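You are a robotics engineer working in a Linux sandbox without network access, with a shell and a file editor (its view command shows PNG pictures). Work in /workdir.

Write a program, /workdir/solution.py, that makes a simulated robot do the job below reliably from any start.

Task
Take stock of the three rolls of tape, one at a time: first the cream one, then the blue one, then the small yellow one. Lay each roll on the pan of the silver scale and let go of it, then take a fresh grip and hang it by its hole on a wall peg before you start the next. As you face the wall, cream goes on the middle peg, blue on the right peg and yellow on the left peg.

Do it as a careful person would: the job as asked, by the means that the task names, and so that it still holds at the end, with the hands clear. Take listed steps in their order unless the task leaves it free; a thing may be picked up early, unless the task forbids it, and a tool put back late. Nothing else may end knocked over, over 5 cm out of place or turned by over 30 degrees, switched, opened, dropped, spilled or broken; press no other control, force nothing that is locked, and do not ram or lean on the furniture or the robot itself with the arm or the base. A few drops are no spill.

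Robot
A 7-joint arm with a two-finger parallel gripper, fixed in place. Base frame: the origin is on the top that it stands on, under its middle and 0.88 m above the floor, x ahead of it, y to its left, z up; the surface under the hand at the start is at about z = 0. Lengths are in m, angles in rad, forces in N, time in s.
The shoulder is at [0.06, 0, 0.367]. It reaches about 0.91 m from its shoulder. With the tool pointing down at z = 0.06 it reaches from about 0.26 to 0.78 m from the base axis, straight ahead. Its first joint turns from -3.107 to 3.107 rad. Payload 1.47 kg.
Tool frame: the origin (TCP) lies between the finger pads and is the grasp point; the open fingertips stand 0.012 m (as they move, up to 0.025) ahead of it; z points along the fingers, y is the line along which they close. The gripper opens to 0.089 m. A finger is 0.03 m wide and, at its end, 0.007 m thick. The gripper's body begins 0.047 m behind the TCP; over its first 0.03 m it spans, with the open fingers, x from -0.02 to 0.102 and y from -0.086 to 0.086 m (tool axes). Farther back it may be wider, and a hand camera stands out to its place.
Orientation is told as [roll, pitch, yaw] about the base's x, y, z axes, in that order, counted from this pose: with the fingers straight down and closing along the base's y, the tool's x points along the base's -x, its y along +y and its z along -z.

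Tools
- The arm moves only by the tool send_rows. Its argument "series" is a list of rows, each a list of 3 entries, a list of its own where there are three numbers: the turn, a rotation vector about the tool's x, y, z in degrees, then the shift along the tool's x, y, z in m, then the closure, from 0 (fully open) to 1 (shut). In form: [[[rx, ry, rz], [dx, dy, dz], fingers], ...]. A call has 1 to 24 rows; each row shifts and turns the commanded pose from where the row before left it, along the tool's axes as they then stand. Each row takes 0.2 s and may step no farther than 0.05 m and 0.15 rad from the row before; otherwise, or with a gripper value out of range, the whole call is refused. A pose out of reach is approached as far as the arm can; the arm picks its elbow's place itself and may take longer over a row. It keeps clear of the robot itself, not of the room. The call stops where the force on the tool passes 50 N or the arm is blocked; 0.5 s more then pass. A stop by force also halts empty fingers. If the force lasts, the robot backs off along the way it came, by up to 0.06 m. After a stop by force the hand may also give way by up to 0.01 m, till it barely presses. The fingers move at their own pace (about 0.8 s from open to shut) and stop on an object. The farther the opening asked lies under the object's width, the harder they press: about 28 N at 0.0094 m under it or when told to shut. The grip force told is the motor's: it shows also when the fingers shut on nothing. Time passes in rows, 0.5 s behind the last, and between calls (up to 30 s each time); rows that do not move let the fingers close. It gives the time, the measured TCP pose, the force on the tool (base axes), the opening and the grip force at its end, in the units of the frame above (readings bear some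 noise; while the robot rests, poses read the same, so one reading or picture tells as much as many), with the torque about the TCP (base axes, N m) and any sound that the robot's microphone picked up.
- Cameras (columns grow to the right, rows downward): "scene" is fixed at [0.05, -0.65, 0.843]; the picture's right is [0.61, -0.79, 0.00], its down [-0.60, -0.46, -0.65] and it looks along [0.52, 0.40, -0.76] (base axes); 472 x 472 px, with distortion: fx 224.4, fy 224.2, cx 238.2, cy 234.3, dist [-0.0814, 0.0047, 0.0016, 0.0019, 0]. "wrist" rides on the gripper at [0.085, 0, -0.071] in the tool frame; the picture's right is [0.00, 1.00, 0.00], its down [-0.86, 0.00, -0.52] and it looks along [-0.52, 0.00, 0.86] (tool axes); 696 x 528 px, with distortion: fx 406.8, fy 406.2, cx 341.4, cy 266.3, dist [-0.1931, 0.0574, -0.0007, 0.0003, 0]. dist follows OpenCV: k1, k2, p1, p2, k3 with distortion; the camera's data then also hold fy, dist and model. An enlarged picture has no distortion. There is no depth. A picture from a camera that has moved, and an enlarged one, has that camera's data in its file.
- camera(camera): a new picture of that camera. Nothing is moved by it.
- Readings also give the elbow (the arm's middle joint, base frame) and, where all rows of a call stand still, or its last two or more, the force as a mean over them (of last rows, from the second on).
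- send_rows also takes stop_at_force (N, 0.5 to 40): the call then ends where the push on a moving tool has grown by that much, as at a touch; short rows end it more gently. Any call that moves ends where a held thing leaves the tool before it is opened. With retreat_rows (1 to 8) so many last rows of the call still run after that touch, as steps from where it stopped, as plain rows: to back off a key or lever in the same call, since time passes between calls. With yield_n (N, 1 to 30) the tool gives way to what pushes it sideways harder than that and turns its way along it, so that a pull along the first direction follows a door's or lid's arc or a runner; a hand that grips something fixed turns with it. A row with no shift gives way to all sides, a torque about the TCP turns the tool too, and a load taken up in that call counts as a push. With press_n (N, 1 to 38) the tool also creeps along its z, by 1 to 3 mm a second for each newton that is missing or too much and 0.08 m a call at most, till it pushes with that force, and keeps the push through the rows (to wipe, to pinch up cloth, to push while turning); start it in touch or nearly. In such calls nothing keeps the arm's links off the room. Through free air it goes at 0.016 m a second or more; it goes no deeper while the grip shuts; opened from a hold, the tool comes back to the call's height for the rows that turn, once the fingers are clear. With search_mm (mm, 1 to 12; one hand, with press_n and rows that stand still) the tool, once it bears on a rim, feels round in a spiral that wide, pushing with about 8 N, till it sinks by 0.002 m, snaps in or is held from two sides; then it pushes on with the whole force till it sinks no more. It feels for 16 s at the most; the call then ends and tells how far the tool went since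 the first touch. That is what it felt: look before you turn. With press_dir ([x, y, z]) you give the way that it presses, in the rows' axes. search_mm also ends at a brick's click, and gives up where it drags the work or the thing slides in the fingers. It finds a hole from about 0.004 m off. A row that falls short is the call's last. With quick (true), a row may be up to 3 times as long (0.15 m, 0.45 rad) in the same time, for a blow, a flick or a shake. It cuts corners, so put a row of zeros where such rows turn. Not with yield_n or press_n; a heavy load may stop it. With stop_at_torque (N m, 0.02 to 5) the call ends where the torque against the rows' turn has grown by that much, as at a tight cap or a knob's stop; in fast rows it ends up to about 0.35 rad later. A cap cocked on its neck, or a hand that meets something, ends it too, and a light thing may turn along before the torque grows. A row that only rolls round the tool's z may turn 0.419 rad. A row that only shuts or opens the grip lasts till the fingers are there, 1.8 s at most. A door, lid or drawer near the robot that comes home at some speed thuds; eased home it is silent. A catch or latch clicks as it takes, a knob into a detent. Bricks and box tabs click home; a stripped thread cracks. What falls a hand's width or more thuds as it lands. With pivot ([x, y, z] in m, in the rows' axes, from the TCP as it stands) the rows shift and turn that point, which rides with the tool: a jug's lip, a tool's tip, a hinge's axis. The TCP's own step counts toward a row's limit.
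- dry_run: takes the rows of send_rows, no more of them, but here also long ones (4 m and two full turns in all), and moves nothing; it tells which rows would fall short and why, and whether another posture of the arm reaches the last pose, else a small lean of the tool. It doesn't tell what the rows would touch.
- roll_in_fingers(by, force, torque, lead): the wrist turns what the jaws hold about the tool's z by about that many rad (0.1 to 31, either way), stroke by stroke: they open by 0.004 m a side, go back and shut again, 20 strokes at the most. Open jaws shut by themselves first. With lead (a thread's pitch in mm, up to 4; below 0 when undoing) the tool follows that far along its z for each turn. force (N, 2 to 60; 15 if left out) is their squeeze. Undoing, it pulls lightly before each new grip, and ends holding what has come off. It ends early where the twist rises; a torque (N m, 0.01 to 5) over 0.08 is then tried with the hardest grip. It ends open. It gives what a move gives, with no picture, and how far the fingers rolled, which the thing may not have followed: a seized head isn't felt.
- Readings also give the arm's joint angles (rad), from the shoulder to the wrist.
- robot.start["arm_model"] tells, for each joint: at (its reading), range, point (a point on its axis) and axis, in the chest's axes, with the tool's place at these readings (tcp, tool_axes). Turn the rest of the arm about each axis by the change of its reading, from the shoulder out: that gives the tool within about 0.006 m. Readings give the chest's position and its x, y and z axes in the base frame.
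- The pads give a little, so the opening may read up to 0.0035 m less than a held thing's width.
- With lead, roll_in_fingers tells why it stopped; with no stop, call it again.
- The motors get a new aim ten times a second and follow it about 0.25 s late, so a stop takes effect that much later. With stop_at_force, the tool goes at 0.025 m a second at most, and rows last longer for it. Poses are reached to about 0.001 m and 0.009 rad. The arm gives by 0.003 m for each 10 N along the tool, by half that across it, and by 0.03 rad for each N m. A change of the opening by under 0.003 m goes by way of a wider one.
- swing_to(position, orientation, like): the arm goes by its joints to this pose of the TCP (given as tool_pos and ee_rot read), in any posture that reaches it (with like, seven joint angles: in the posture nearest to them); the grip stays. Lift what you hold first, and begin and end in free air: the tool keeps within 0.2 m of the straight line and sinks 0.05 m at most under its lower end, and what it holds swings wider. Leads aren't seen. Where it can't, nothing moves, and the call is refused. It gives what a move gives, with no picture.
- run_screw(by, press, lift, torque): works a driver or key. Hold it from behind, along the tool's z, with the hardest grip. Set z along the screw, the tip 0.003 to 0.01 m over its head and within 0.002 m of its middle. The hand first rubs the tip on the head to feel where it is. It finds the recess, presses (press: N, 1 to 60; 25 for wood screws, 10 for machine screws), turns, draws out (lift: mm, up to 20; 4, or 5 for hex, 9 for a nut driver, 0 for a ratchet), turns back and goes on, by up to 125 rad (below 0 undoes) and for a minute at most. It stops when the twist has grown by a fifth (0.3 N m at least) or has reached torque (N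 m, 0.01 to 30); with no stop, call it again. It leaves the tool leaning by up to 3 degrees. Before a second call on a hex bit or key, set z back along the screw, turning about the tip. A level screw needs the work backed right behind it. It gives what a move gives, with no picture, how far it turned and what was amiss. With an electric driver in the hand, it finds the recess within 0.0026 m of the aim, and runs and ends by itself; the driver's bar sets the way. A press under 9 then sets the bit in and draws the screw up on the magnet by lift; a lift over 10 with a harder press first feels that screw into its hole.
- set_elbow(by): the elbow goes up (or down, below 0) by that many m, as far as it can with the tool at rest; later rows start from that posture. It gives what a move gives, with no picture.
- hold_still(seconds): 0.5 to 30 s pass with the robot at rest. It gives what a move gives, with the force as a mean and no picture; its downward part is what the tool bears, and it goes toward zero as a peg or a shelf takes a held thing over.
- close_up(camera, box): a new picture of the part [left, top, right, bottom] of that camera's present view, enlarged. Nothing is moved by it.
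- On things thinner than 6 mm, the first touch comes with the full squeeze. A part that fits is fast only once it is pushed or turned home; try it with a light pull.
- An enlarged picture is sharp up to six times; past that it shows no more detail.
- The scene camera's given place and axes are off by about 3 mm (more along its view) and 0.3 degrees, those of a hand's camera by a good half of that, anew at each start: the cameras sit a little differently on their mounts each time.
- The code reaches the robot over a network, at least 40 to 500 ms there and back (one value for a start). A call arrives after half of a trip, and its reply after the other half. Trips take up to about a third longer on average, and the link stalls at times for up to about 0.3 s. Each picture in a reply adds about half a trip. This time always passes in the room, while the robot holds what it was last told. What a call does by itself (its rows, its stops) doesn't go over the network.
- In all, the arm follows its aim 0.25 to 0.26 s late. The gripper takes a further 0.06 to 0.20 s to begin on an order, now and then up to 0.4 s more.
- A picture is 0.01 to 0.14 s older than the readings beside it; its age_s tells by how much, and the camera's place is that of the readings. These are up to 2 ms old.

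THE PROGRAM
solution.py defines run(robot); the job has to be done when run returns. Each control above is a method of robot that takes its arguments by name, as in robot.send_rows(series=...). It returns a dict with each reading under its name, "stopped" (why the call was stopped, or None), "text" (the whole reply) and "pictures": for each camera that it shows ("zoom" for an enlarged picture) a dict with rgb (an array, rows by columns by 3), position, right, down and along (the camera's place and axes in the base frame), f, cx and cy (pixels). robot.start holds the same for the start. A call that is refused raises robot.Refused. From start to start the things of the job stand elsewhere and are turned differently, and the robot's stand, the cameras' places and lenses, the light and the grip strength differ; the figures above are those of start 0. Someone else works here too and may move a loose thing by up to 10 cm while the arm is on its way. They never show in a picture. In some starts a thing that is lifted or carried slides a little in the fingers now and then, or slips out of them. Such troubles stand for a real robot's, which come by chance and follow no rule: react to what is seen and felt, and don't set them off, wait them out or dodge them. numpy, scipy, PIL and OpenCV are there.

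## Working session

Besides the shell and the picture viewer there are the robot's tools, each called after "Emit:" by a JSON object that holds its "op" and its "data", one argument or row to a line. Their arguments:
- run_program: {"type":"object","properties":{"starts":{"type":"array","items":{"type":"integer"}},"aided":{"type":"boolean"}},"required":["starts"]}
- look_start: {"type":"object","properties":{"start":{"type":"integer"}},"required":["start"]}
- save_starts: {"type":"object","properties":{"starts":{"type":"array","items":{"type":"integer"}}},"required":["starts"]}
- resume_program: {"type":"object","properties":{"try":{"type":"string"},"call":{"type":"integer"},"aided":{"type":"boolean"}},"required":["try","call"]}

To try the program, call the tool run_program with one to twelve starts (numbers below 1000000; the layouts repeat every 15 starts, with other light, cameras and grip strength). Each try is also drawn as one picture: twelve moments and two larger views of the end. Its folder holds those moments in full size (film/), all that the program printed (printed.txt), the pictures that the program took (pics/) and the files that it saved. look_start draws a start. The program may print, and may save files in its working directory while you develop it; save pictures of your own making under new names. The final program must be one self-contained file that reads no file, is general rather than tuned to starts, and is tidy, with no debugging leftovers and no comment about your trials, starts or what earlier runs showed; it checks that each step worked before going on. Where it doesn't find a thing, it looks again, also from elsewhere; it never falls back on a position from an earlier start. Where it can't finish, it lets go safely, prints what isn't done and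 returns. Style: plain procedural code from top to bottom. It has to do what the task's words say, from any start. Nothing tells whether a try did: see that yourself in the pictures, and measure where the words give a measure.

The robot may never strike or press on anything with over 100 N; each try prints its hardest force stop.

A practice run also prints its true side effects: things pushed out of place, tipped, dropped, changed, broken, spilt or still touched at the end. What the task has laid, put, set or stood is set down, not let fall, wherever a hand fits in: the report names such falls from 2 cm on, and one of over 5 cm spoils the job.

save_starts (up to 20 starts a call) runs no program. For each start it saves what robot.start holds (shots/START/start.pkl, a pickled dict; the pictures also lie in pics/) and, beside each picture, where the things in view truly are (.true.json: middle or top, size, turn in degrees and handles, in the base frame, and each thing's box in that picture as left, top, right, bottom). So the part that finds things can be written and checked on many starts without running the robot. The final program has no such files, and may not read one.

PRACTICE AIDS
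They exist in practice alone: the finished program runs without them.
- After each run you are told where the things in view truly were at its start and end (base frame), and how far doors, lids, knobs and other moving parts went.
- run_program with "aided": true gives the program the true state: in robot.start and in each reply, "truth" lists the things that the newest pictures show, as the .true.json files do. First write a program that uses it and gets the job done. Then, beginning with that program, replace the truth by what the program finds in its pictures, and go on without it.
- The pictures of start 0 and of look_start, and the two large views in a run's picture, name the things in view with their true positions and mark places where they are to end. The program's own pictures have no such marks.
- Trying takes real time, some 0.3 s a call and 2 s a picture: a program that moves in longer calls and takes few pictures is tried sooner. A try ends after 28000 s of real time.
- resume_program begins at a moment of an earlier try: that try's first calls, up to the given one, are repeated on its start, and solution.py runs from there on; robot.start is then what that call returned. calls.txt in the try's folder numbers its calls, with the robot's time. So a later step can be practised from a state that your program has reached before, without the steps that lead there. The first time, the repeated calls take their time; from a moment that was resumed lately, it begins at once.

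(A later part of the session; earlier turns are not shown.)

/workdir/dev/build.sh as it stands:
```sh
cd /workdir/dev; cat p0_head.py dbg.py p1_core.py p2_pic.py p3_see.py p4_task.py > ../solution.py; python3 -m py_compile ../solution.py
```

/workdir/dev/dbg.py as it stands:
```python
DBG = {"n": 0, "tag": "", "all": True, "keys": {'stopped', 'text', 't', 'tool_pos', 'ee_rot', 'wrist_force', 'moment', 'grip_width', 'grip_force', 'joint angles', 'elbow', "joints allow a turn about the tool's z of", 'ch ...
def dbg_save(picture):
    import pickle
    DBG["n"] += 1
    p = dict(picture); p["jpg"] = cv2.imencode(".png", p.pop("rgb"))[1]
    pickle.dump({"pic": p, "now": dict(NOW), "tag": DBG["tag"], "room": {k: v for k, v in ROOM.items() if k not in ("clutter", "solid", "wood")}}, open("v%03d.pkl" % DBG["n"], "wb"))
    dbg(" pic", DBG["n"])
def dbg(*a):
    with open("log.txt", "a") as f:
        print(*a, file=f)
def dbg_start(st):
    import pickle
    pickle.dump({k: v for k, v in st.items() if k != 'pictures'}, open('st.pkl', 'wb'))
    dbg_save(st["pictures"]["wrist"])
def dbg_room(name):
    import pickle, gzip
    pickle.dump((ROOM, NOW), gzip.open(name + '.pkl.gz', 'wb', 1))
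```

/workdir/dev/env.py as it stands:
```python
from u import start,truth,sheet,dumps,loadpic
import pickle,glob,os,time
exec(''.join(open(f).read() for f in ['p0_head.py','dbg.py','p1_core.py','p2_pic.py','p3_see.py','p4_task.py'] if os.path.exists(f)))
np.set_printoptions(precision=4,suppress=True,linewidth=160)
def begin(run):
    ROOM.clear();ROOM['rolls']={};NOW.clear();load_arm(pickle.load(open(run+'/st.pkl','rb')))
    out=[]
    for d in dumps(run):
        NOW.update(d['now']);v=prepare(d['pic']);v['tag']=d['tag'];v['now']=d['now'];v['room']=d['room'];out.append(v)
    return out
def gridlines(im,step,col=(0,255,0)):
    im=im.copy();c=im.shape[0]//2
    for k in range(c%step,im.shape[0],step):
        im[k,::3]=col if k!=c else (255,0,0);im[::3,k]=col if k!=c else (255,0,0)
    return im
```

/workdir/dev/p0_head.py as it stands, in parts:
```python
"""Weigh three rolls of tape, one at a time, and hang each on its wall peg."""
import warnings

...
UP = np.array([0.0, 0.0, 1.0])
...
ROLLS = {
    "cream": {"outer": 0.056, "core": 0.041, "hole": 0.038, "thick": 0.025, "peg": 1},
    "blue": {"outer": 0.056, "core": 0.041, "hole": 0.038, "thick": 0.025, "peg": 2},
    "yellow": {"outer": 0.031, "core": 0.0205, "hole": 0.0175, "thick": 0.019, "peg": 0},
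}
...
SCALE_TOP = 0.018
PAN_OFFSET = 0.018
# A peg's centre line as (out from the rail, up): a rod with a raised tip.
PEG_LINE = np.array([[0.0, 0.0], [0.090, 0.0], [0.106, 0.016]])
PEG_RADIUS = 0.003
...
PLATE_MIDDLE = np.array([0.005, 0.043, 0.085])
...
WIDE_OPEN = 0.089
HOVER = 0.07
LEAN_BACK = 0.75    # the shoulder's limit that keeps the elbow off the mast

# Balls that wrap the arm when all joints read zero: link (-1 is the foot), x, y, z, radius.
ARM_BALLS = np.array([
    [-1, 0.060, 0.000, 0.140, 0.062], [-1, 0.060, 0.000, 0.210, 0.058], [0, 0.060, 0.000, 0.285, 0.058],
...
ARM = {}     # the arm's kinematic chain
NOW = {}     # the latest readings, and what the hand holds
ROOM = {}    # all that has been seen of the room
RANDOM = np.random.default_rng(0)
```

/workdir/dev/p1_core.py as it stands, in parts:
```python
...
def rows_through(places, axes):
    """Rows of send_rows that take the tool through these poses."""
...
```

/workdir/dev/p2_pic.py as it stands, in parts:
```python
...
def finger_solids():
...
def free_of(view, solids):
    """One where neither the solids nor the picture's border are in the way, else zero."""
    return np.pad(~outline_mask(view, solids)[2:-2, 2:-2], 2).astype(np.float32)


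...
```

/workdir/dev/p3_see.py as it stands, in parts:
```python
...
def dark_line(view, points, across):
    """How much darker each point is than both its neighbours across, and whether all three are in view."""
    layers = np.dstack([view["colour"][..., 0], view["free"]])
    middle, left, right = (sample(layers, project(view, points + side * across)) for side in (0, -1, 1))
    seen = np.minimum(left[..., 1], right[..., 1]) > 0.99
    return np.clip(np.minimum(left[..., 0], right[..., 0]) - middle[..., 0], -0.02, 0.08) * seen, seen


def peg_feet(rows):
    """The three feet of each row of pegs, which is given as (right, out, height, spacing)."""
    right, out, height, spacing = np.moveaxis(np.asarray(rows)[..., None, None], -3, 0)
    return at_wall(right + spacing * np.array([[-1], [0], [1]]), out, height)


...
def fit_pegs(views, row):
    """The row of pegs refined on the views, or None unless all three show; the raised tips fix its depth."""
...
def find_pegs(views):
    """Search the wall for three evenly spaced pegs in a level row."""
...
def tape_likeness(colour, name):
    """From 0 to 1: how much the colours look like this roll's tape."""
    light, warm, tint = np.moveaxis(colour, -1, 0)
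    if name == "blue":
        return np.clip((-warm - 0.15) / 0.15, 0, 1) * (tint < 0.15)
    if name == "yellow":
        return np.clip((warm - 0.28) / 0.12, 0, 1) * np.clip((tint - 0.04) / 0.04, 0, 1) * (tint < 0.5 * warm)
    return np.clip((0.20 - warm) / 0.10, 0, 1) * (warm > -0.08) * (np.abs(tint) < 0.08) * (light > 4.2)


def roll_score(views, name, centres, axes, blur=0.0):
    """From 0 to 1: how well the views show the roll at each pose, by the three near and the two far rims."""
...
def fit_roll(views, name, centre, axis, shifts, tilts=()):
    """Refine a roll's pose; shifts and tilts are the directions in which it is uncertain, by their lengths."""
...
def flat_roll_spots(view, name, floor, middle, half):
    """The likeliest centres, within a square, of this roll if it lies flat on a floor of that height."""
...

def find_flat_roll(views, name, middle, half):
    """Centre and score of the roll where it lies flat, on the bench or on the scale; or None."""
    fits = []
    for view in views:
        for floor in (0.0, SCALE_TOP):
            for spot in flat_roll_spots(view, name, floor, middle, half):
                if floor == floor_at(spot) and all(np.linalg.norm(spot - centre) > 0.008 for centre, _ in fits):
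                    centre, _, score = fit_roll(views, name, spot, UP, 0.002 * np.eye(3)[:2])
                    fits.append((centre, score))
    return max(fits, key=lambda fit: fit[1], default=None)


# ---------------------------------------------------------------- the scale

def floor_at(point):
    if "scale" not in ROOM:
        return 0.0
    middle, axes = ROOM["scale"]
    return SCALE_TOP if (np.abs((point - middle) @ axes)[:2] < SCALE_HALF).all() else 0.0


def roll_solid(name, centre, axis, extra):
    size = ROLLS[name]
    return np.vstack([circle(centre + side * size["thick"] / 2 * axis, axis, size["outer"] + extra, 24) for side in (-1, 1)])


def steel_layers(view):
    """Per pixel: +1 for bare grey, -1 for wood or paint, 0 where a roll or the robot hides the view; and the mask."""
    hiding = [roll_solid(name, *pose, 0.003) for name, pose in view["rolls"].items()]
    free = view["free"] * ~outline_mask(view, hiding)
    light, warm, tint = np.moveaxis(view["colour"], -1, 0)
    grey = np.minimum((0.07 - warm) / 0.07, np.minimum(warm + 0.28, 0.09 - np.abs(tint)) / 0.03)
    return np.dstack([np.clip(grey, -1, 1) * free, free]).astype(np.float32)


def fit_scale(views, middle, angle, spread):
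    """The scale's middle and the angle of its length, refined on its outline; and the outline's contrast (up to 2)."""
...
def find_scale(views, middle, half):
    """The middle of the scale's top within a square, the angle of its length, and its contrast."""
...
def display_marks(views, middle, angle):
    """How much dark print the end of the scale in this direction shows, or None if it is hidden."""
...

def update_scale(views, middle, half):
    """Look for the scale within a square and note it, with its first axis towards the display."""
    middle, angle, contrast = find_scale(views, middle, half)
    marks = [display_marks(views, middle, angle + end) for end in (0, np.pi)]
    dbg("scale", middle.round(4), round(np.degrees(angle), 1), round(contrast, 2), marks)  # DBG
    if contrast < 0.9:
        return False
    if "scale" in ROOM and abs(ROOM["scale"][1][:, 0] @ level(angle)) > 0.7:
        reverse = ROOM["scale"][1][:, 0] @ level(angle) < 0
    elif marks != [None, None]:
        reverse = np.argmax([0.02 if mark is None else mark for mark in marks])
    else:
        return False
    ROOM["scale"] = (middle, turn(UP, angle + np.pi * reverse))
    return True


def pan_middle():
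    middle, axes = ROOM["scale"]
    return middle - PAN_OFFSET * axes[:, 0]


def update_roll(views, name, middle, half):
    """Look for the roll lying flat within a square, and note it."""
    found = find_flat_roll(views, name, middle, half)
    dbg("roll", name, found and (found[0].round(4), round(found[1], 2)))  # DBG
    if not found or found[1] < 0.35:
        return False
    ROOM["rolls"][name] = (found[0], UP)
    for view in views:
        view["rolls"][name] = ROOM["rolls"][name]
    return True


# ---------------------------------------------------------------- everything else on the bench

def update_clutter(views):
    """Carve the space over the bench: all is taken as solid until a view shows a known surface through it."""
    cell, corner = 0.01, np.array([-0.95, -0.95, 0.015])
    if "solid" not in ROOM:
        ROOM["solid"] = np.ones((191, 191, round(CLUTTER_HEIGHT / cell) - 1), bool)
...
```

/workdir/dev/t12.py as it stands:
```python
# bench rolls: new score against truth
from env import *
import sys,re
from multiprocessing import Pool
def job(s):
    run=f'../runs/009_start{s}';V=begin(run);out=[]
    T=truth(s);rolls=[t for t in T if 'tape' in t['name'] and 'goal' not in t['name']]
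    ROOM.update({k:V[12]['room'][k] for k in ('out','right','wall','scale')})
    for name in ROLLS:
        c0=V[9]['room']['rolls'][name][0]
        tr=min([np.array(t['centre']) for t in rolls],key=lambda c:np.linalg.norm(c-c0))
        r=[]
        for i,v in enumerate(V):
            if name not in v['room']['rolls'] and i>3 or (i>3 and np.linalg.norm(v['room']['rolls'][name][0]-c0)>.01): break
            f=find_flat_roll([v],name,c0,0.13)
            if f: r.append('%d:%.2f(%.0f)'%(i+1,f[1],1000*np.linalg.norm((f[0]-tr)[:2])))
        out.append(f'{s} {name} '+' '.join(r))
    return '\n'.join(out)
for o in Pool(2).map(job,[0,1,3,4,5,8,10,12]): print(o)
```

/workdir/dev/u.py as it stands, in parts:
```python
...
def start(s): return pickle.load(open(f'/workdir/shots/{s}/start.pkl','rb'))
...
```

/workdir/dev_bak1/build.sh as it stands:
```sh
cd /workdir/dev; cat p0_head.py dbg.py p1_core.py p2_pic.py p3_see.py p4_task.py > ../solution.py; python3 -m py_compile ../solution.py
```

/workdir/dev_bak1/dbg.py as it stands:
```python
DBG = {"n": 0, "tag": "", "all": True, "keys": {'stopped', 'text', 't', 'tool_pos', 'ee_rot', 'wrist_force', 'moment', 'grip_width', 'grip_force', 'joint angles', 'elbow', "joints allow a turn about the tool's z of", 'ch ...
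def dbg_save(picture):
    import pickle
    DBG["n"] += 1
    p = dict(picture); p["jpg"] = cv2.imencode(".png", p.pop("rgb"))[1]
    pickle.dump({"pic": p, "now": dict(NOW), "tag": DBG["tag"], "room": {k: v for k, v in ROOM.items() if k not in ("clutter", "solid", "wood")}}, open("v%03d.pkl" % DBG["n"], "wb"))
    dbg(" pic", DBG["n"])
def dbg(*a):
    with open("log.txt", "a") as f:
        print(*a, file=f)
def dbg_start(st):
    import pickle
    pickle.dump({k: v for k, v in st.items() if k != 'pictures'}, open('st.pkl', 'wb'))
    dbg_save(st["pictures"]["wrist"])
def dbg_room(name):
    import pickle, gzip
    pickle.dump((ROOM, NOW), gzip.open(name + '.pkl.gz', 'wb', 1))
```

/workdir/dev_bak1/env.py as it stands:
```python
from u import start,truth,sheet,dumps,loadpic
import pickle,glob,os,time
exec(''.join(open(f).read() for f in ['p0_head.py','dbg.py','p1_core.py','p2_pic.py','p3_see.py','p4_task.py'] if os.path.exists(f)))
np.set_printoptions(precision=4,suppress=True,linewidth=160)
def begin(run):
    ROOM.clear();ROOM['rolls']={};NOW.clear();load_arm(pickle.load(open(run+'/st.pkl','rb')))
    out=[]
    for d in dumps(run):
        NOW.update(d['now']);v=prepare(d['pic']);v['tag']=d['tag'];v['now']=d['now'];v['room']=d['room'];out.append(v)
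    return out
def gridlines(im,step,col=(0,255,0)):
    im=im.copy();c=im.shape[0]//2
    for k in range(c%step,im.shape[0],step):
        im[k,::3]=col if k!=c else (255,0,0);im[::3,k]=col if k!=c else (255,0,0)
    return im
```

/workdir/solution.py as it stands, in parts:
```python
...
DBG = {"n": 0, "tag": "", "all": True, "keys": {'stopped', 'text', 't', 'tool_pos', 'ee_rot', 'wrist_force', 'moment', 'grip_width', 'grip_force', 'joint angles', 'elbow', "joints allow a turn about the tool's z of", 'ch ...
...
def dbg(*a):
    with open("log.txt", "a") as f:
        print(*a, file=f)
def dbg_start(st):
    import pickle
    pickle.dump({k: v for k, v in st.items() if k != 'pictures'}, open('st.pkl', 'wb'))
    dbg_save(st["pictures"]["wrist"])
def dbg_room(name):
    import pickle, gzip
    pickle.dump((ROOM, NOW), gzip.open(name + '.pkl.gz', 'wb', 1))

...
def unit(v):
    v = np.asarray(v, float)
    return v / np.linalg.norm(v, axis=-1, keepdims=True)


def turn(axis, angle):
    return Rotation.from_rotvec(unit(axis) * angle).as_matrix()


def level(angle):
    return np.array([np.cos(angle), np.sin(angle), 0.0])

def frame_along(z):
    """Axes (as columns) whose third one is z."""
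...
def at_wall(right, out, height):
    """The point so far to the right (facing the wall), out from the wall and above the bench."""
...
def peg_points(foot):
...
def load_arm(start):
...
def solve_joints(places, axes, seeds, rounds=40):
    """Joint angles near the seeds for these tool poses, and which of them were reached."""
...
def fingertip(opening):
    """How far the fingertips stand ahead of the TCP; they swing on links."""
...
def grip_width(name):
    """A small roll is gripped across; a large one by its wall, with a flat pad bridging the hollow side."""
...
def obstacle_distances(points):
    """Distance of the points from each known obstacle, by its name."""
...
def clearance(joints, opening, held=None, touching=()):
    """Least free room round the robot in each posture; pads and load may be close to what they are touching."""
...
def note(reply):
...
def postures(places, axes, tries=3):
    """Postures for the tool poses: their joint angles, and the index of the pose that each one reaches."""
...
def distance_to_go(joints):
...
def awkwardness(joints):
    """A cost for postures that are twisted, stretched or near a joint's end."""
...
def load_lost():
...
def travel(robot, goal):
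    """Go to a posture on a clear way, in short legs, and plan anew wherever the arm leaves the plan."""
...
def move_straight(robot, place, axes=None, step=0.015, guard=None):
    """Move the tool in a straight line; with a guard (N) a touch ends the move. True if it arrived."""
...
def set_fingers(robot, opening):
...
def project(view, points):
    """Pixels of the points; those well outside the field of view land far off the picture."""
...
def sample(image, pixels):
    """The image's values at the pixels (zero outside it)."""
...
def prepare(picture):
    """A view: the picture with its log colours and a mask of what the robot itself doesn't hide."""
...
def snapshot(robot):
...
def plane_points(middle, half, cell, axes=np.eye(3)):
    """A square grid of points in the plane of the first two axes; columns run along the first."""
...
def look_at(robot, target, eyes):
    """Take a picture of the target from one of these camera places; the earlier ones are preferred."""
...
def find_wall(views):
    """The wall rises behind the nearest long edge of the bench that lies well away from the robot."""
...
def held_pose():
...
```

```bash
cd /workdir/dev; python - <<'E'
s=open('p3_see.py').read()
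s=s.replace("np.clip((warm - 0.28) / 0.12, 0, 1) * np.clip((tint - 0.04) / 0.04, 0, 1)","np.clip((warm - 0.15) / 0.10, 0, 1) * np.clip((tint - 0.035) / 0.03, 0, 1)")
a=s.index('def find_flat_roll(');b=s.index('# ---------------------------------------------------------------- the scale')
s=s[:a]+'''def find_flat_roll(views, name, middle, half):
    """Centre, axis and score of the roll where it lies flat, on the bench or on the scale; or None."""
    fits = []
    for view in views:
        for floor in (0.0, SCALE_TOP):
            for spot in flat_roll_spots(view, name, floor, middle, half):
                if floor == floor_at(spot) and all(np.linalg.norm(spot - fit[0]) > 0.006 for fit in fits):
                    fits.append(fit_roll(views, name, spot, UP, 0.005 * np.eye(3)[:2]))
    return max(fits, key=lambda fit: fit[2], default=None)


def fit_freely(views, name, centre, axis, shift, tilt):
    return fit_roll(views, name, centre, axis, shift * np.eye(3), tilt * frame_along(axis).T[:2])


def find_fallen_roll(views, name, middle, half):
    """Centre, axis and score of the roll if it leans or stands on its edge, from two or more views."""
    size, cell = ROLLS[name], 0.005
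    grid = plane_points(np.r_[middle[:2], 0.6 * size["outer"]], half, cell)
    tape = sum(tape_likeness(sample(view["colour"], project(view, grid)), name) * sample(view["free"], project(view, grid))
               for view in views)
    blobs = ndimage.gaussian_filter(tape, 0.5 * size["outer"] / cell) - ndimage.gaussian_filter(tape, 1.2 * size["outer"] / cell)
    peaks = sorted(np.argwhere(blobs == ndimage.maximum_filter(blobs, 11)), key=lambda peak: -blobs[tuple(peak)])
    fits = []
    for spot in [grid[tuple(peak)] for peak in peaks[:3]]:
        tilts, bearings = np.minimum(RANDOM.uniform(0, 2.0, 4000), np.pi / 2), RANDOM.uniform(0, 2 * np.pi, 4000)
        axes = np.column_stack([np.sin(tilts) * np.cos(bearings), np.sin(tilts) * np.sin(bearings), np.cos(tilts)])
        centres = spot + RANDOM.normal(0, 0.25 * size["outer"], (4000, 3))
        centres[:, 2] = floor_at(spot) * RANDOM.random(4000) + size["outer"] * np.sin(tilts) + size["thick"] / 2 * np.cos(tilts)
        scores = roll_score(views, name, centres, axes, blur=2.0)
        fits += [fit_freely(views, name, centres[i], axes[i], 0.006, 0.12) for i in np.argsort(-scores)[:3]]
    centre, axis, _ = max(fits, key=lambda fit: fit[2])
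    return fit_freely(views, name, centre, axis, 0.003, 0.06)


'''+s[b:]
a=s.index('def update_scale(');b=s.index('# ---------------------------------------------------------------- everything else')
s=s[:a]+'''def update_scale(views, middle, half):
    """Look for the scale within a square and note it, with its first axis towards the display."""
    middle, angle, contrast = find_scale(views, middle, half)
    marks = [display_marks(views, middle, angle + end) for end in (0, np.pi)]
    dbg("scale", middle.round(4), round(np.degrees(angle), 1), round(contrast, 2), marks)  # DBG
    if contrast < 0.9:
        return False
    if "scale" in ROOM and abs(ROOM["scale"][1][:, 0] @ level(angle)) > 0.7:
        reverse = ROOM["scale"][1][:, 0] @ level(angle) < 0
    elif marks != [None, None]:
        reverse = np.argmax([0.02 if mark is None else mark for mark in marks])
    else:
        return False
    ROOM["scale"] = (middle, turn(UP, angle + np.pi * reverse))
    return True


def scale_in_place(views):
    """Whether the views show the scale's outline where it was noted."""
    middle, axes = ROOM["scale"]
    angle = np.arctan2(axes[1, 0], axes[0, 0])
    seen_middle, seen_angle, contrast = fit_scale(views, middle, angle, 0.006)
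    dbg("scale there?", (seen_middle - middle).round(4), round(np.degrees(seen_angle - angle), 1), round(contrast, 2))  # DBG
    return contrast > 0.9 and np.linalg.norm(seen_middle - middle) < 0.009 and abs(seen_angle - angle) < 0.12


def pan_middle():
    middle, axes = ROOM["scale"]
    return middle - PAN_OFFSET * axes[:, 0]


def note_roll(views, name, fit, least_score):
    """Note the roll's fitted pose if the fit is good enough; says whether it was."""
    dbg("roll", name, fit and (fit[0].round(4), fit[1].round(2), round(float(fit[2]), 2)))  # DBG
    if fit is None or fit[2] < least_score:
        return False
    for rolls in [ROOM["rolls"]] + [view["rolls"] for view in views]:
        rolls[name] = fit[:2]
    return True


'''+s[b:]
s=s.replace('''    layers = np.dstack([view["colour"][..., 0], view["free"]])
    middle, left, right = (sample(layers, project(view, points + side * across)) for side in (0, -1, 1))
    seen = np.minimum(left[..., 1], right[..., 1]) > 0.99
''','''    middle, left, right = (sample(view["layers"], project(view, points + side * across)) for side in (0, -1, 1))
    seen = np.minimum(left[..., 3], right[..., 3]) > 0.99
''')
open('p3_see.py','w').write(s)
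E
cat > p4_task.py <<'E'

# ---------------------------------------------------------------- looking round

def look_round(robot, bearings):
    """Views of the bench from near the robot's own foot, where no wall can be."""
    foot = ARM["points"][0] * [1, 1, 0]
    views = [look_at(robot, foot + 0.40 * level(bearing),
                     [foot + out * level(bearing) + up * UP for out, up in ((0.28, 0.62), (0.24, 0.66), (0.32, 0.58))])
             for bearing in bearings]
    return [view for view in views if view]


def look_down(robot, spot, sides, height):
    """Views of a spot on the bench from above, shifted sideways along the wall."""
    outward = unit((spot - ARM["points"][0]) * [1, 1, 0])
    reach = (spot - ARM["points"][0]) @ outward
    above = spot + outward * (np.clip(reach, 0.30, 0.62) - reach) + height * UP
    above = above + ROOM["out"] * max(0.0, 0.17 - (above @ ROOM["out"] - ROOM["wall"]))
    views = [look_at(robot, spot, [above + side * ROOM["right"] + up * UP + out * ROOM["out"]
                                   for up, out in ((0.0, 0.0), (0.08, 0.06), (0.22, 0.10))]) for side in sides]
    return [view for view in views if view]


def look_at_wall(robot, right, aim, eyes):
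    """A view, in a list, of a place at the pegs' height; eyes are (out from the wall, height)."""
    view = look_at(robot, at_wall(aim, 0.05, 0.42), [at_wall(right, *eye) for eye in eyes])
    return [view] if view else []


def survey_bench(robot):
    """Find the wall, the scale and the rolls, turning farther round as long as something is missing."""
    views = [prepare(robot.start["pictures"]["wrist"])]
    ahead = np.arctan2(*(NOW["place"] - ARM["points"][0])[1::-1])
    away = 1 if ahead > 0 else -1
    for bearings in ([0.5, -0.4, -1.3], [-2.2, 1.4], [0.0, -0.9, -1.8]):
        views += look_round(robot, ahead + away * np.array(bearings))
        find_wall(views)
        update_scale(views, np.zeros(3), 0.8)
        for name in ROLLS:
            if name not in ROOM["rolls"]:
                note_roll(views, name, find_flat_roll(views, name, np.zeros(3), 0.85), FAIR_FIT)
        if "wall" in ROOM and "scale" in ROOM and len(ROOM["rolls"]) == len(ROLLS):
            break
    if "wall" not in ROOM or "scale" not in ROOM:
        return False
    update_clutter(views)
    return True


def survey_pegs(robot):
    """Find the pegs from afar, beginning over the scale, then measure them from close by."""
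    views, row = [], None
    for shifts in ([-0.12, 0.12], [0.35, -0.35], [0.0, 0.55, -0.55]):
        for right in ROOM["scale"][0] @ ROOM["right"] + np.array(shifts):
            views += look_at_wall(robot, right, right, ((0.35, 0.68), (0.30, 0.63), (0.26, 0.62), (0.40, 0.73)))
        row = find_pegs(views) if len(views) > 1 else None
        if row is not None:
            break
    else:
        return False
    ROOM["pegs"] = list(peg_feet(row))
    for eye, aim in ((1.4, 0.8), (0.4, 0.6), (-0.4, -0.6), (-1.4, -0.8)):
        views += look_at_wall(robot, row[0] + eye * row[3], row[0] + aim * row[3],
                              ((0.26, 0.59), (0.22, 0.58), (0.30, 0.63), (0.26, 0.48), (0.35, 0.68)))
    row = fit_pegs(views, row)
    if row is None:
        return False
    ROOM["pegs"] = list(peg_feet(row))
    update_clutter(views)
    return True


def in_view(views, point):
    return any(sample(view["free"], project(view, point[None]))[0] > 0 for view in views)


def locate_scale(robot):
    """Measure the scale anew from above."""
    views = look_down(robot, ROOM["scale"][0], (-0.1, 0.1), 0.45)
    return bool(views) and update_scale(views, ROOM["scale"][0], 0.13)


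def measure_roll(robot, name, spot):
    """Look at a spot from two sides and note how the roll lies there, and what has moved beside it."""
    views = look_down(robot, spot * [1, 1, 0], (-0.08, 0.08), 0.32)
    if len(views) < 2:
        return False
    if in_view(views, ROOM["scale"][0]) and not scale_in_place(views):
        locate_scale(robot)
    fit = find_flat_roll(views, name, spot, 0.14)
    if fit is not None:
        leaning = fit_freely(views, name, *fit[:2], 0.005, 0.12)
        dbg("flat %.2f leaning %.2f" % (fit[2], leaning[2]), (leaning[0] - fit[0]).round(4), leaning[1].round(2))  # DBG
        fit = leaning if leaning[2] > fit[2] + 0.04 and leaning[1] @ UP < np.cos(0.09) else fit
    if fit is None or fit[2] < GOOD_FIT:
        fit = max(filter(None, [fit, find_fallen_roll(views, name, spot, 0.16)]), key=lambda fit: fit[2])
    if not note_roll(views, name, fit, FAIR_FIT):
        return False
    for other, (centre, _) in list(ROOM["rolls"].items()):
        if other != name and centre[2] < 0.1 and in_view(views, centre):
            note_roll(views, other, find_flat_roll(views, other, centre, 0.13), GOOD_FIT)
    update_clutter(views)
    return True


def locate_roll(robot, name):
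    """Look at the roll where it was last seen; failing that, search the bench for it."""
    if name in ROOM["rolls"] and measure_roll(robot, name, ROOM["rolls"][name][0]):
        return True
    ROOM["rolls"].pop(name, None)
    middle = ROOM["pegs"][1] @ ROOM["right"]
    for right, out in ((0.0, 0.3), (0.25, 0.25), (-0.3, 0.25), (0.2, 0.5), (-0.2, 0.5)):
        spot = at_wall(middle + right, out, 0.0)
        views = look_down(robot, spot, (-0.1, 0.1), 0.5)
        for find in (find_flat_roll, find_fallen_roll):
            fit = find(views, name, spot, 0.35) if views else None
            dbg("search", name, fit)  # DBG
            if fit is not None and fit[2] > FAIR_FIT and measure_roll(robot, name, fit[0]):
                return True
    return False


# ---------------------------------------------------------------- planning grips and releases

def try_steps(steps, joints, index):
    """Take postures through the steps of the candidates they belong to; a cost for each, infinite if it fails.

    A step gives all candidates' tool places and axes, the opening, what is held and what that may touch.
    """
    costs = np.full(len(index), np.inf)
    left, room, strain = np.arange(len(index)), np.full(len(index), np.inf), np.zeros(len(index))
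    for places, axes, opening, held, touching in steps:
        if len(left):
            joints, reached = solve_joints(places[index[left]], axes[index[left]], joints, rounds=12)
            room = np.minimum(room, clearance(joints, opening, held, touching))
            strain = np.maximum(strain, awkwardness(joints))
            keep = reached & (room > LEAST_ROOM)
            left, joints, room, strain = left[keep], joints[keep], room[keep], strain[keep]
    costs[left] = strain + 70 * np.maximum(0.028 - room, 0)
    return costs


def rank_moves(steps, costs, **extras):
    """The best candidates as moves, best first: each with its cost, first posture, steps, places and axes."""
    joints, index = postures(*steps[0][:2])
    total = np.asarray(costs)[index] + distance_to_go(joints) + try_steps(steps, joints, index)
    order = np.argsort(total)[:np.isfinite(total).sum()]
    order = order[np.sort(np.unique(index[order], return_index=True)[1])][:8]
    return [dict(extras, cost=total[k], joints=joints[k], places=np.array([step[0][i] for step in steps]), axes=steps[0][1][i],
                 steps=[(places[[i]], axes[[i]], *rest) for places, axes, *rest in steps]) for k, i in zip(order, index[order])]


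def open_width(name):
    return min(grip_width(name) + 0.024, WIDE_OPEN)


def grip_styles(name):
    """Ways to hold a roll: (lean of the fingers about their closing line, its centre and axis in the tool frame)."""
    size, width = ROLLS[name], grip_width(name)
    offset = size["outer"] - width / 2
    styles = []
    for lean in np.radians([0, -15, 15, -30, 30, -45, 45]):
        axis = turn([0, 1, 0], lean) @ -UP
        pad = (fingertip(width) - 0.008) * UP
        depth = 0.004 + 0.015 * abs(np.sin(lean)) + 0.008 * np.cos(lean) - size["thick"] / 2
        styles += [(lean, pad - depth * axis + [0, side, 0], axis) for side in sorted({-offset, offset})]
    return styles


def holding_poses(centre, axis, roll_axis, count):
    """Tool axes and TCP offsets that give a held roll this axis in the room, for so many spins about it."""
    axes = np.array([frame_along(roll_axis) @ turn(UP, 2 * np.pi * i / count) @ frame_along(axis).T for i in range(count)])
    return axes, -axes @ centre


def hanging_moves(held, tilts, swivels, spins):
    """Ranked ways to thread the held roll on its peg: in front, at the hook, threaded, resting, free, withdrawn."""
    name, centre, axis = held
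    size, peg = ROLLS[name], ("peg", ROLLS[name]["peg"])
    _, bend, tip = peg_points(ROOM["pegs"][size["peg"]])
    places, axes, costs = [], [], []
    for tilt, swivel, depth in itertools.product(np.radians(tilts), np.radians(swivels), (0.038, 0.024)):
        facing = turn(UP, swivel) @ (np.cos(tilt) * ROOM["out"] + np.sin(tilt) * UP)
        hook, threaded = (bend + tip) / 2, bend - depth * ROOM["out"] + 0.002 * UP
        drop = size["hole"] * np.cos(tilt) - PEG_RADIUS - size["thick"] / 2 * abs(np.sin(tilt))
        resting = threaded - (0.002 + drop) * UP
        way = np.array([hook + 0.055 * facing, hook, threaded, resting, resting + 0.04 * facing, resting + 0.10 * facing])
        turns, offsets = holding_poses(centre, axis, facing, spins)
        places.append(way[:, None] + offsets)
        axes.append(turns)
        costs += [1.3 * abs(tilt) + 2.0 * abs(swivel) - 20 * depth] * spins
    places, axes = np.concatenate(places, 1), np.concatenate(axes)
    shut, opened = grip_width(name), open_width(name)
    loads = [(shut, held, ()), (shut, None, ()), (shut, held, (peg,))] + [(opened, None, ())] * 3
    return rank_moves([(place, axes, *load) for place, load in zip(places, loads)], costs)


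def gripping_moves(name, to_hang):
    """Ranked grips on a roll (over it, halfway, at it), each with its hold; fit for hanging it if need be."""
    place, facing = ROOM["rolls"][name]
    touching = ("bench", "low things", name) + (("scale",) if floor_at(place) else ())
    moves = []
    for lean, centre, axis in grip_styles(name):
        cost = 1.2 * abs(lean) + RANDOM.uniform(0, 0.2)
        if to_hang:
            hangs = hanging_moves((name, centre, axis), [0, 15], [0], 12)
            cost += hangs[0]["cost"] if hangs else 12
        for face in (facing, -facing):
            if face @ UP > -0.2:
                axes, offsets = holding_poses(centre, axis, face, 24)
                approach = face if face @ UP > 0.7 else -axes[:, :, 2]
                steps = [(place + offsets + rise * approach, axes, open_width(name), None, touching) for rise in (HOVER, HOVER / 2, 0)]
                moves += rank_moves(steps, np.full(len(axes), cost), held=(name, centre, axis))
    return sorted(moves, key=lambda move: move["cost"])


def laying_moves(spots, costs):
    """Ranked ways to lay the held roll flat on one of these spots: over it, on it, released."""
    name, centre, axis = NOW["held"]
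    axes, offsets = holding_poses(centre, axis, UP, 24)
    places = (spots[:, None] + ROLLS[name]["thick"] / 2 * UP + offsets).reshape(-1, 3)
    axes, touching = np.tile(axes, (len(spots), 1, 1)), ("bench", "low things") + (("scale",) if floor_at(spots[0]) else ())
    steps = [(places + rise * UP, axes, grip_width(name), NOW["held"], touching) for rise in (HOVER, 0)]
    return rank_moves(steps + [(places, axes, open_width(name), None, touching)], np.repeat(costs, 24))


def can_finish(robot, move):
    """Whether the arm, as it stands, has the room and the reach for the move's steps."""
    if not np.isfinite(try_steps(move["steps"], NOW["joints"][None], np.zeros(1, int))[0]):
        dbg("no room after all")  # DBG
        return False
    text = robot.dry_run(series=rows_through(move["places"], [move["axes"]] * len(move["places"])))["text"]
    dbg("dry run:", text) if "every row" not in text else None  # DBG
    return "every row is in reach" in text


def begin_move(robot, moves):
    """Go to the start of the best of these moves that the arm can carry out, and return it."""
    for move in moves[:8]:
        if travel(robot, move["joints"]) and can_finish(robot, move):
            dbg("move", [m is move for m in moves].index(True), "of", len(moves), "cost %.2f" % move["cost"], NOW["joints"].round(2).tolist(), "room %.3f" % clearance(NOW["joints"], NOW["opening"], NOW["held"])[0])  # DBG
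            return move
    dbg("no move of", len(moves)) if not load_lost() else None  # DBG
    return None


# ---------------------------------------------------------------- handling a roll

def check_load(robot):
    """Measure how the roll now sits in the fingers; returns the view, or None if it isn't seen in them."""
    name = NOW["held"][0]
    view = snapshot(robot)
    close = [dict(view, layers=np.dstack([view["colour"], free_of(view, finger_solids())]))]
    x, y, z = NOW["axes"].T
    fits = [fit_roll(close, name, *held_pose(), [0.004 * x, 0.0015 * y, 0.004 * z], [0.02 * x, 0.07 * y])]
    while len(fits) < 6 and max(fit[2] for fit in fits) < GOOD_FIT:
        fits.append(fit_roll(close, name, *held_pose(), [0.009 * x, 0.002 * y, 0.009 * z], [0.04 * x, 0.25 * y]))
    centre, axis, score = max(fits, key=lambda fit: fit[2])
    dbg("load", name, "%.2f" % score, len(fits), "shift", (1000 * ((centre - NOW["place"]) @ NOW["axes"] - NOW["held"][1])).round(1), "axis", (axis @ NOW["axes"]).round(3), NOW["held"][2].round(3), NOW["opening"])  # DBG
    if score < POOR_FIT:
        note(robot.hold_still(seconds=0.5))
        return None
    NOW["held"] = (name, (centre - NOW["place"]) @ NOW["axes"], axis @ NOW["axes"])
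    view["rolls"][name] = (centre, axis)
    return view


def lower_to_touch(robot, place, axes):
    """Lower the held roll to where it should come to rest, slowly at the end; True once it is borne."""
    if move_straight(robot, place + 0.007 * UP, axes, guard=4):
        move_straight(robot, place - 0.009 * UP, axes, step=0.0008, guard=2)
    dbg("lowered", (1000 * (NOW["place"] - place)).round(1), NOW["force"], NOW["stopped"] and NOW["stopped"][:40])  # DBG
    return bool(NOW["stopped"]) and not load_lost() and NOW["place"][2] < place[2] + 0.010


def let_go(robot):
    """Open the fingers, and note the roll where they left it."""
    name = NOW["held"][0]
    ROOM["rolls"][name] = held_pose()
    NOW["held"] = None
    set_fingers(robot, open_width(name))


def pick_up(robot, name, to_hang):
    """Grip the roll, looking at it again from just above and once more in the fingers, and lift it."""
    set_fingers(robot, open_width(name))
    planned, facing = ROOM["rolls"][name]
    move = begin_move(robot, gripping_moves(name, to_hang))
    if move is None:
        return False
    views = [snapshot(robot)]
    if not note_roll(views, name, fit_roll(views, name, planned, facing, 0.003 * np.eye(3)[:2]), FAIR_FIT):
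        return False
    shift = ROOM["rolls"][name][0] - planned
    over, _, place = move["places"] + shift
    dbg("grip", name, place.round(3), move["held"][1].round(3), move["held"][2].round(2), "shift", shift.round(4))  # DBG
    if np.linalg.norm(shift) > 0.008:
        return False
    if move_straight(robot, over, move["axes"]) and move_straight(robot, place, move["axes"], guard=5):
        set_fingers(robot, grip_width(name) - 0.016)
        NOW["held"] = move["held"]
        if abs(NOW["opening"] - grip_width(name)) < 0.007 and check_load(robot) and np.linalg.norm(NOW["held"][1] - move["held"][1]) < 0.009:
            del ROOM["rolls"][name]
            move_straight(robot, over + 0.02 * UP, move["axes"])
            return not load_lost()
        dbg("BAD GRIP", NOW["opening"])  # DBG
        let_go(robot)
    move_straight(robot, over, move["axes"])
    return False


def lay_down(robot, move):
    """From the start of a laying move, lower the roll till it is borne, let go and draw back."""
    place = move["places"][1] + move["axes"] @ (move["steps"][1][3][1] - NOW["held"][1])
    borne = move_straight(robot, place + HOVER * UP, move["axes"]) and lower_to_touch(robot, place, move["axes"])
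    if borne:
        let_go(robot)
    if not load_lost():
        move_straight(robot, place + (HOVER + 0.02) * UP, move["axes"])
    return borne


def lay_on_pan(robot, name):
    """Lay the held roll on the pan, let go, draw back and wait; True if it is then seen lying there."""
    shifts = 0.6 * (PAN_HALF - ROLLS[name]["outer"]) * np.array([np.zeros(3)] + [level(i * np.pi / 3) for i in range(6)])
    for _ in range(5):
        planned = NOW["held"][2]
        move = begin_move(robot, laying_moves(pan_middle() + shifts, [0.0] + [0.8] * 6))
        view = move and check_load(robot)
        if not view:
            return False
        if not scale_in_place([view]):
            noted = pan_middle()
            if not locate_scale(robot):
                return False
            if np.linalg.norm(pan_middle() - noted) > 0.006 or not begin_move(robot, [move]):
                continue
        if NOW["held"][2] @ planned > np.cos(0.05):
            break
    else:
        return False
    if not lay_down(robot, move):
        return False
    note(robot.hold_still(seconds=2))
    views = [snapshot(robot)]
    fit = fit_roll(views, name, pan_middle() * UP + ROLLS[name]["thick"] / 2 * UP + ROOM["rolls"][name][0] * [1, 1, 0], UP, 0.004 * np.eye(3)[:2])
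    if not note_roll(views, name, fit, FAIR_FIT) and not measure_roll(robot, name, pan_middle()):
        return False
    if not scale_in_place(views) and not locate_scale(robot):
        return False
    centre, axis = ROOM["rolls"][name]
    return axis @ UP > 0.99 and np.abs((centre - pan_middle()) @ ROOM["scale"][1])[:2].max() < PAN_HALF + 0.005 - ROLLS[name]["outer"]


def put_aside(robot):
    """Lay a roll that can't be taken further on a free part of the bench."""
    spots = at_wall(ROOM["pegs"][1] @ ROOM["right"] + RANDOM.uniform(-0.25, 0.25, (300, 1)), RANDOM.uniform(0.15, 0.55, (300, 1)), 0.0)
    room = np.min([distance for key, distance in obstacle_distances(spots + 0.015 * UP).items()
                   if key not in ("bench", "low things")], axis=0)
    room = np.minimum(room, np.linalg.norm(spots[:, :2] - PLATE_MIDDLE[:2], axis=1) - 0.22)
    costs = np.linalg.norm(spots - pan_middle(), axis=1) - 10 * np.minimum(room, 0.11)
    best = np.argsort(costs)[:8]
    move = begin_move(robot, laying_moves(spots[best], costs[best]))
    dbg("PUT ASIDE", move and move["places"][1].round(3))  # DBG
    if move:
        check_load(robot)
        if not load_lost():
            lay_down(robot, move)


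def seen_hanging(views, name):
    """Whether the views show the roll hanging with its peg through the hole; notes its pose if so."""
    size = ROLLS[name]
    root, bend, _ = peg_points(ROOM["pegs"][size["peg"]])
    guesses = [bend - depth * ROOM["out"] - (size["hole"] - PEG_RADIUS) * UP for depth in (0.015, 0.035, 0.06)]
    shifts, tilts = [0.003 * ROOM["right"], 0.008 * ROOM["out"], 0.003 * UP], [0.06 * ROOM["right"], 0.15 * UP]
    fit = max((fit_roll(views, name, guess, ROOM["out"], shifts, tilts) for guess in guesses), key=lambda fit: fit[2])
    right, out, up = (fit[0] - root) @ np.column_stack([ROOM["right"], ROOM["out"], UP])
    dbg("hanging", name, "%.2f" % fit[2], np.round([right, out, up], 4), fit[1].round(2))  # DBG
    return np.hypot(right, up) < size["hole"] + 0.004 and 0 < out < PEG_LINE[2, 0] and note_roll(views, name, fit, FAIR_FIT)


def on_its_peg(robot, name):
    """Look at the roll's peg, from a second side too if the first view doesn't show the roll on it."""
    foot = ROOM["pegs"][ROLLS[name]["peg"]]
    for side in (-0.06, 0.06):
        view = look_at(robot, foot + 0.05 * ROOM["out"] - 0.03 * UP,
                       [foot + side * ROOM["right"] + out * ROOM["out"] + up * UP for out, up in ((0.27, 0.06), (0.25, 0.14), (0.32, 0.2))])
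        if view and seen_hanging([view], name):
            return True
    return False


def hang_up(robot, name):
    """Thread the held roll on its peg, lower it till the peg bears it, let go; True if it is then seen hanging."""
    for _ in range(5):
        _, planned_centre, planned_axis = NOW["held"]
        move = begin_move(robot, hanging_moves(NOW["held"], [0, 12, 24], [-12, 0, 12], 16))
        if move is None or check_load(robot) is None:
            return False
        shift = move["axes"] @ (planned_centre - NOW["held"][1])
        if np.linalg.norm(shift) < 0.006 and NOW["held"][2] @ planned_axis > np.cos(0.08):
            break
    else:
        return False
    front, hook, threaded, resting, _, withdrawn = move["places"] + shift
    axes = move["axes"]
    dbg("hang", name, "axis", held_pose()[1].round(2), "tool x", axes[:, 0].round(2), "z", axes[:, 2].round(2))  # DBG
    way_back = [front]
    for place in (front, hook, threaded):
        if not move_straight(robot, place, axes, guard=5) or load_lost():
            break
        way_back.append(place)
    borne = len(way_back) == 4 and lower_to_touch(robot, resting, axes)
    if not borne and not load_lost():
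        dbg("HANG ABORTED", len(way_back))  # DBG
        for place in reversed(way_back):
            if not move_straight(robot, place, axes, guard=10):
                break
        if not load_lost():
            return False
    let_go(robot)
    move_straight(robot, NOW["place"] + withdrawn - resting, axes, guard=6)
    return seen_hanging([snapshot(robot)], name) or on_its_peg(robot, name)


def free_the_hand(robot):
    """After a step that failed, lay aside what is still held, or note where it slipped out; True if the hand is empty."""
    for _ in range(3):
        if NOW["held"] and not load_lost():
            put_aside(robot)
    if load_lost():
        name = NOW["held"][0]
        dbg("SLIPPED", name, held_pose()[0].round(3))  # DBG
        let_go(robot)
        ROOM["rolls"][name] = (ROOM["rolls"][name][0] * [1, 1, 0] + ROLLS[name]["thick"] / 2 * UP, UP)
    return not NOW["held"]


def take_stock(robot, name):
    """Weigh and hang one roll, taking it up again after any mishap; returns what is left undone, if anything."""
    weighed = just_laid = False
    for _ in range(14):
        DBG["tag"] = name; dbg("==", name, "weighed" if weighed else "")  # DBG
        if not just_laid and not locate_roll(robot, name):
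            return "was not found"
        dbg_room("room_%s_%d" % (name, weighed))  # DBG
        just_laid = False
        if pick_up(robot, name, to_hang=weighed):
            if not weighed:
                weighed = just_laid = lay_on_pan(robot, name)
            elif hang_up(robot, name):
                return None
        if not free_the_hand(robot):
            return "could not be set down and is still in the hand"
    return "is weighed but not on its peg" if weighed else "is neither weighed nor hung"


def run(robot):
    load_arm(robot.start)
    note(robot.start)
    NOW.update(held=None, closure=0.0)
    ROOM.clear()
    ROOM.update(rolls={})
    dbg_start(robot.start); DBG["tag"] = "survey"  # DBG
    if not survey_bench(robot) or not survey_pegs(robot):
        print("Not done: no roll is weighed or hung, as the wall, the scale or the pegs were not found.")
        return
    for done, name in enumerate(ROLLS):
        trouble = take_stock(robot, name)
        if trouble:
            print(f"Not done: the {name} roll {trouble}. Not begun: {', '.join(list(ROLLS)[done + 1:]) or 'none'}.")
            return
    DBG["tag"] = "end"  # DBG
    set_fingers(robot, WIDE_OPEN)
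    for name in reversed(ROLLS):
        if not on_its_peg(robot, name):
            print(f"Not done: the {name} roll is not seen on its peg.")
E
python - <<'E'
s=open('/workdir/dev/p0_head.py').read()
s=s.replace("import warnings","import itertools\nimport warnings")
s=s.replace("PAN_OFFSET = 0.018\n","PAN_OFFSET = 0.018\nPAN_HALF = 0.070\n")
s=s.replace("LEAN_BACK =","LEAST_ROOM = 0.004\nLEAN_BACK =")
s=s.replace("\n# Balls that wrap","\n# How well a roll's outline has to match a picture (0 to 1).\nPOOR_FIT, FAIR_FIT, GOOD_FIT = 0.28, 0.36, 0.50\n\n# Balls that wrap")
open('/workdir/dev/p0_head.py','w').write(s)
E
sh build.sh; sed -i 's/f\[1\],1000/f[2],1000/' t12.py; python t12.py | cut -c1-150 | grep yellow; python -m pyflakes ../solution.py
```

```text
0 yellow 2:0.70(3) 10:0.73(2) 11:0.76(1) 12:0.83(1) 13:0.83(2) 14:0.83(2) 16:0.49(3) 18:0.20(88) 25:0.72(1) 29:0.64(3) 32:0.74(2) 33:0.76(1) 34:0.83(2
1 yellow 1:0.74(4) 2:0.70(2) 3:0.72(3) 4:0.74(3) 11:0.78(1) 12:0.80(2) 13:0.30(132) 17:0.81(3) 32:0.69(2) 33:0.78(3) 34:0.85(1)
3 yellow 4:0.67(2) 11:0.68(1) 12:0.71(0) 14:0.37(16) 15:0.72(4)
4 yellow 1:0.49(20) 3:0.51(3) 4:0.64(2) 12:0.71(4) 13:0.75(6)
5 yellow 1:0.73(1) 2:0.74(1) 3:0.71(2) 4:0.73(2) 11:0.45(2) 12:0.79(1) 13:0.51(2) 14:0.81(1) 18:0.75(1) 35:0.76(1) 36:0.79(0) 37:0.83(0)
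8 yellow 1:0.33(139) 4:0.70(1) 11:0.71(2) 12:0.74(2) 32:0.69(2) 33:0.70(2) 34:0.78(3)
10 yellow 2:0.70(2) 3:0.69(1) 4:0.70(2) 11:0.71(2) 12:0.73(0) 15:0.63(1) 18:0.45(1) 19:0.67(0) 28:0.78(1) 32:0.81(1) 33:0.79(1) 34:0.82(1)
12 yellow 1:0.69(3) 2:0.70(4) 3:0.66(2) 4:0.68(1) 11:0.69(1) 12:0.72(2) 14:0.75(2) 15:0.78(1) 16:0.75(1) 27:0.74(2) 28:0.74(2) 31:0.70(0) 32:0.70(1) 3
python3.13: No module named pyflakes
```

```bash
cd /workdir/dev; cat > t14.py <<'E'
from env import *
from multiprocessing import Pool
def job(a):
    s,pics,name,spot=a
    V=begin(f'../runs/009_start{s}');ROOM.update({k:V[12]['room'][k] for k in ('out','right','wall','scale')})
    t0=time.time();f=find_fallen_roll([V[i-1] for i in pics],name,np.array(spot if spot else V[10]['room']['rolls']['cream'][0]),.2)
    g=find_flat_roll([V[i-1] for i in pics],name,np.array(spot if spot else V[10]['room']['rolls']['cream'][0]),.2)
    return f"{a} {f[0].round(3)} {f[1].round(2)} {f[2]:.2f} flat {g and g[2]:} {time.time()-t0:.1f}s"
J=[(3,(61,62),'yellow',[.37,-.31,0]),(3,(58,62),'yellow',[.4,-.4,0]),(3,(63,65),'yellow',[.3,-.3,0]),(3,(58,62),'cream',[.4,-.3,0]),(3,(58,62),'blue',[.4,-.3,0]),(3,(46,47),'cream',[.5,0,0]),(3,(46,47),'blue',[.5,0,0]),(3,(46,47),'yellow',[.5,0,0]),
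(4,(11,12),'cream',None),(4,(11,12),'blue',None),(5,(11,12),'yellow',None),(5,(35,36),'cream',None),(5,(25,26),'cream',[.6,.3,0]),(5,(25,26),'blue',[.6,.3,0]),(5,(25,26),'yellow',[.6,.3,0]),(0,(21,22),'cream',[.1,-.6,0]),(8,(1,2),'yellow',[.2,-.2,0]),(8,(3,4),'blue',[.8,-.2,0]),(8,(3,4),'cream',[.8,-.3,0])]
for o in Pool(2).map(job,J): print(o)
E
python t14.py
```

```text
(3, (61, 62), 'yellow', [0.37, -0.31, 0]) [ 0.367 -0.312  0.039] [ 1.   -0.01  0.  ] 0.90 flat 0.3740326913535112 3.2s
(3, (58, 62), 'yellow', [0.4, -0.4, 0]) [ 0.369 -0.312  0.029] [ 1.   -0.01 -0.01] 0.87 flat 0.4818553131450393 3.0s
(3, (63, 65), 'yellow', [0.3, -0.3, 0]) [ 0.366 -0.311  0.039] [1.   0.   0.04] 0.88 flat 0.5803179353384954 3.0s
(3, (58, 62), 'cream', [0.4, -0.3, 0]) [ 0.32  -0.165  0.05 ] [0.   0.97 0.23] 0.46 flat 0.15971949577813724 3.4s
(3, (58, 62), 'blue', [0.4, -0.3, 0]) [ 0.195 -0.535  0.055] [ 0.   -0.86  0.51] 0.19 flat None 3.1s
(3, (46, 47), 'cream', [0.5, 0, 0]) [ 0.37  -0.154  0.081] [ 0.06 -0.75  0.66] 0.65 flat 0.1741774294675497 3.4s
(3, (46, 47), 'blue', [0.5, 0, 0]) [ 0.347 -0.206  0.044] [ 0.02 -0.71  0.7 ] 0.25 flat None 3.1s
(3, (46, 47), 'yellow', [0.5, 0, 0]) [0.57  0.048 0.008] [-0.01 -0.01  1.  ] 0.64 flat 0.6369985108844937 3.2s
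(4, (11, 12), 'cream', None) [0.338 0.021 0.065] [ 0.69 -0.7   0.16] 0.66 flat 0.6625804388849441 3.4s
(4, (11, 12), 'blue', None) [ 0.224 -0.076  0.05 ] [-0.48 -0.33  0.81] 0.50 flat None 3.2s
(5, (11, 12), 'yellow', None) [0.231 0.249 0.01 ] [-0.01 -0.02  1.  ] 0.78 flat 0.7692490675382705 3.3s
(5, (35, 36), 'cream', None) [0.475 0.282 0.053] [-0.02  0.99  0.16] 0.76 flat 0.24191649013053507 3.3s
(5, (25, 26), 'cream', [0.6, 0.3, 0]) [0.841 0.494 0.055] [-0.55  0.84 -0.01] 0.59 flat 0.3697500701560959 2.9s
(5, (25, 26), 'blue', [0.6, 0.3, 0]) [0.686 0.361 0.015] [-0.02  0.02  1.  ] 0.81 flat 0.815110335488443 3.4s
(5, (25, 26), 'yellow', [0.6, 0.3, 0]) [0.399 0.11  0.031] [-1.    0.06 -0.  ] -0.00 flat None 3.0s
(0, (21, 22), 'cream', [0.1, -0.6, 0]) [ 0.172 -0.556  0.055] [ 0.01 -1.    0.08] 0.52 flat 0.39694776151274447 3.2s
(8, (1, 2), 'yellow', [0.2, -0.2, 0]) [ 0.256 -0.26   0.032] [0.75 0.55 0.37] 0.28 flat None 3.4s
(8, (3, 4), 'blue', [0.8, -0.2, 0]) [ 0.869 -0.305  0.062] [ 0.43  0.9  -0.06] 0.71 flat 0.39268897226511223 3.3s
(8, (3, 4), 'cream', [0.8, -0.3, 0]) [ 0.746 -0.369  0.063] [ 0.65  0.76 -0.01] 0.43 flat 0.32271237668139335 3.3s
```

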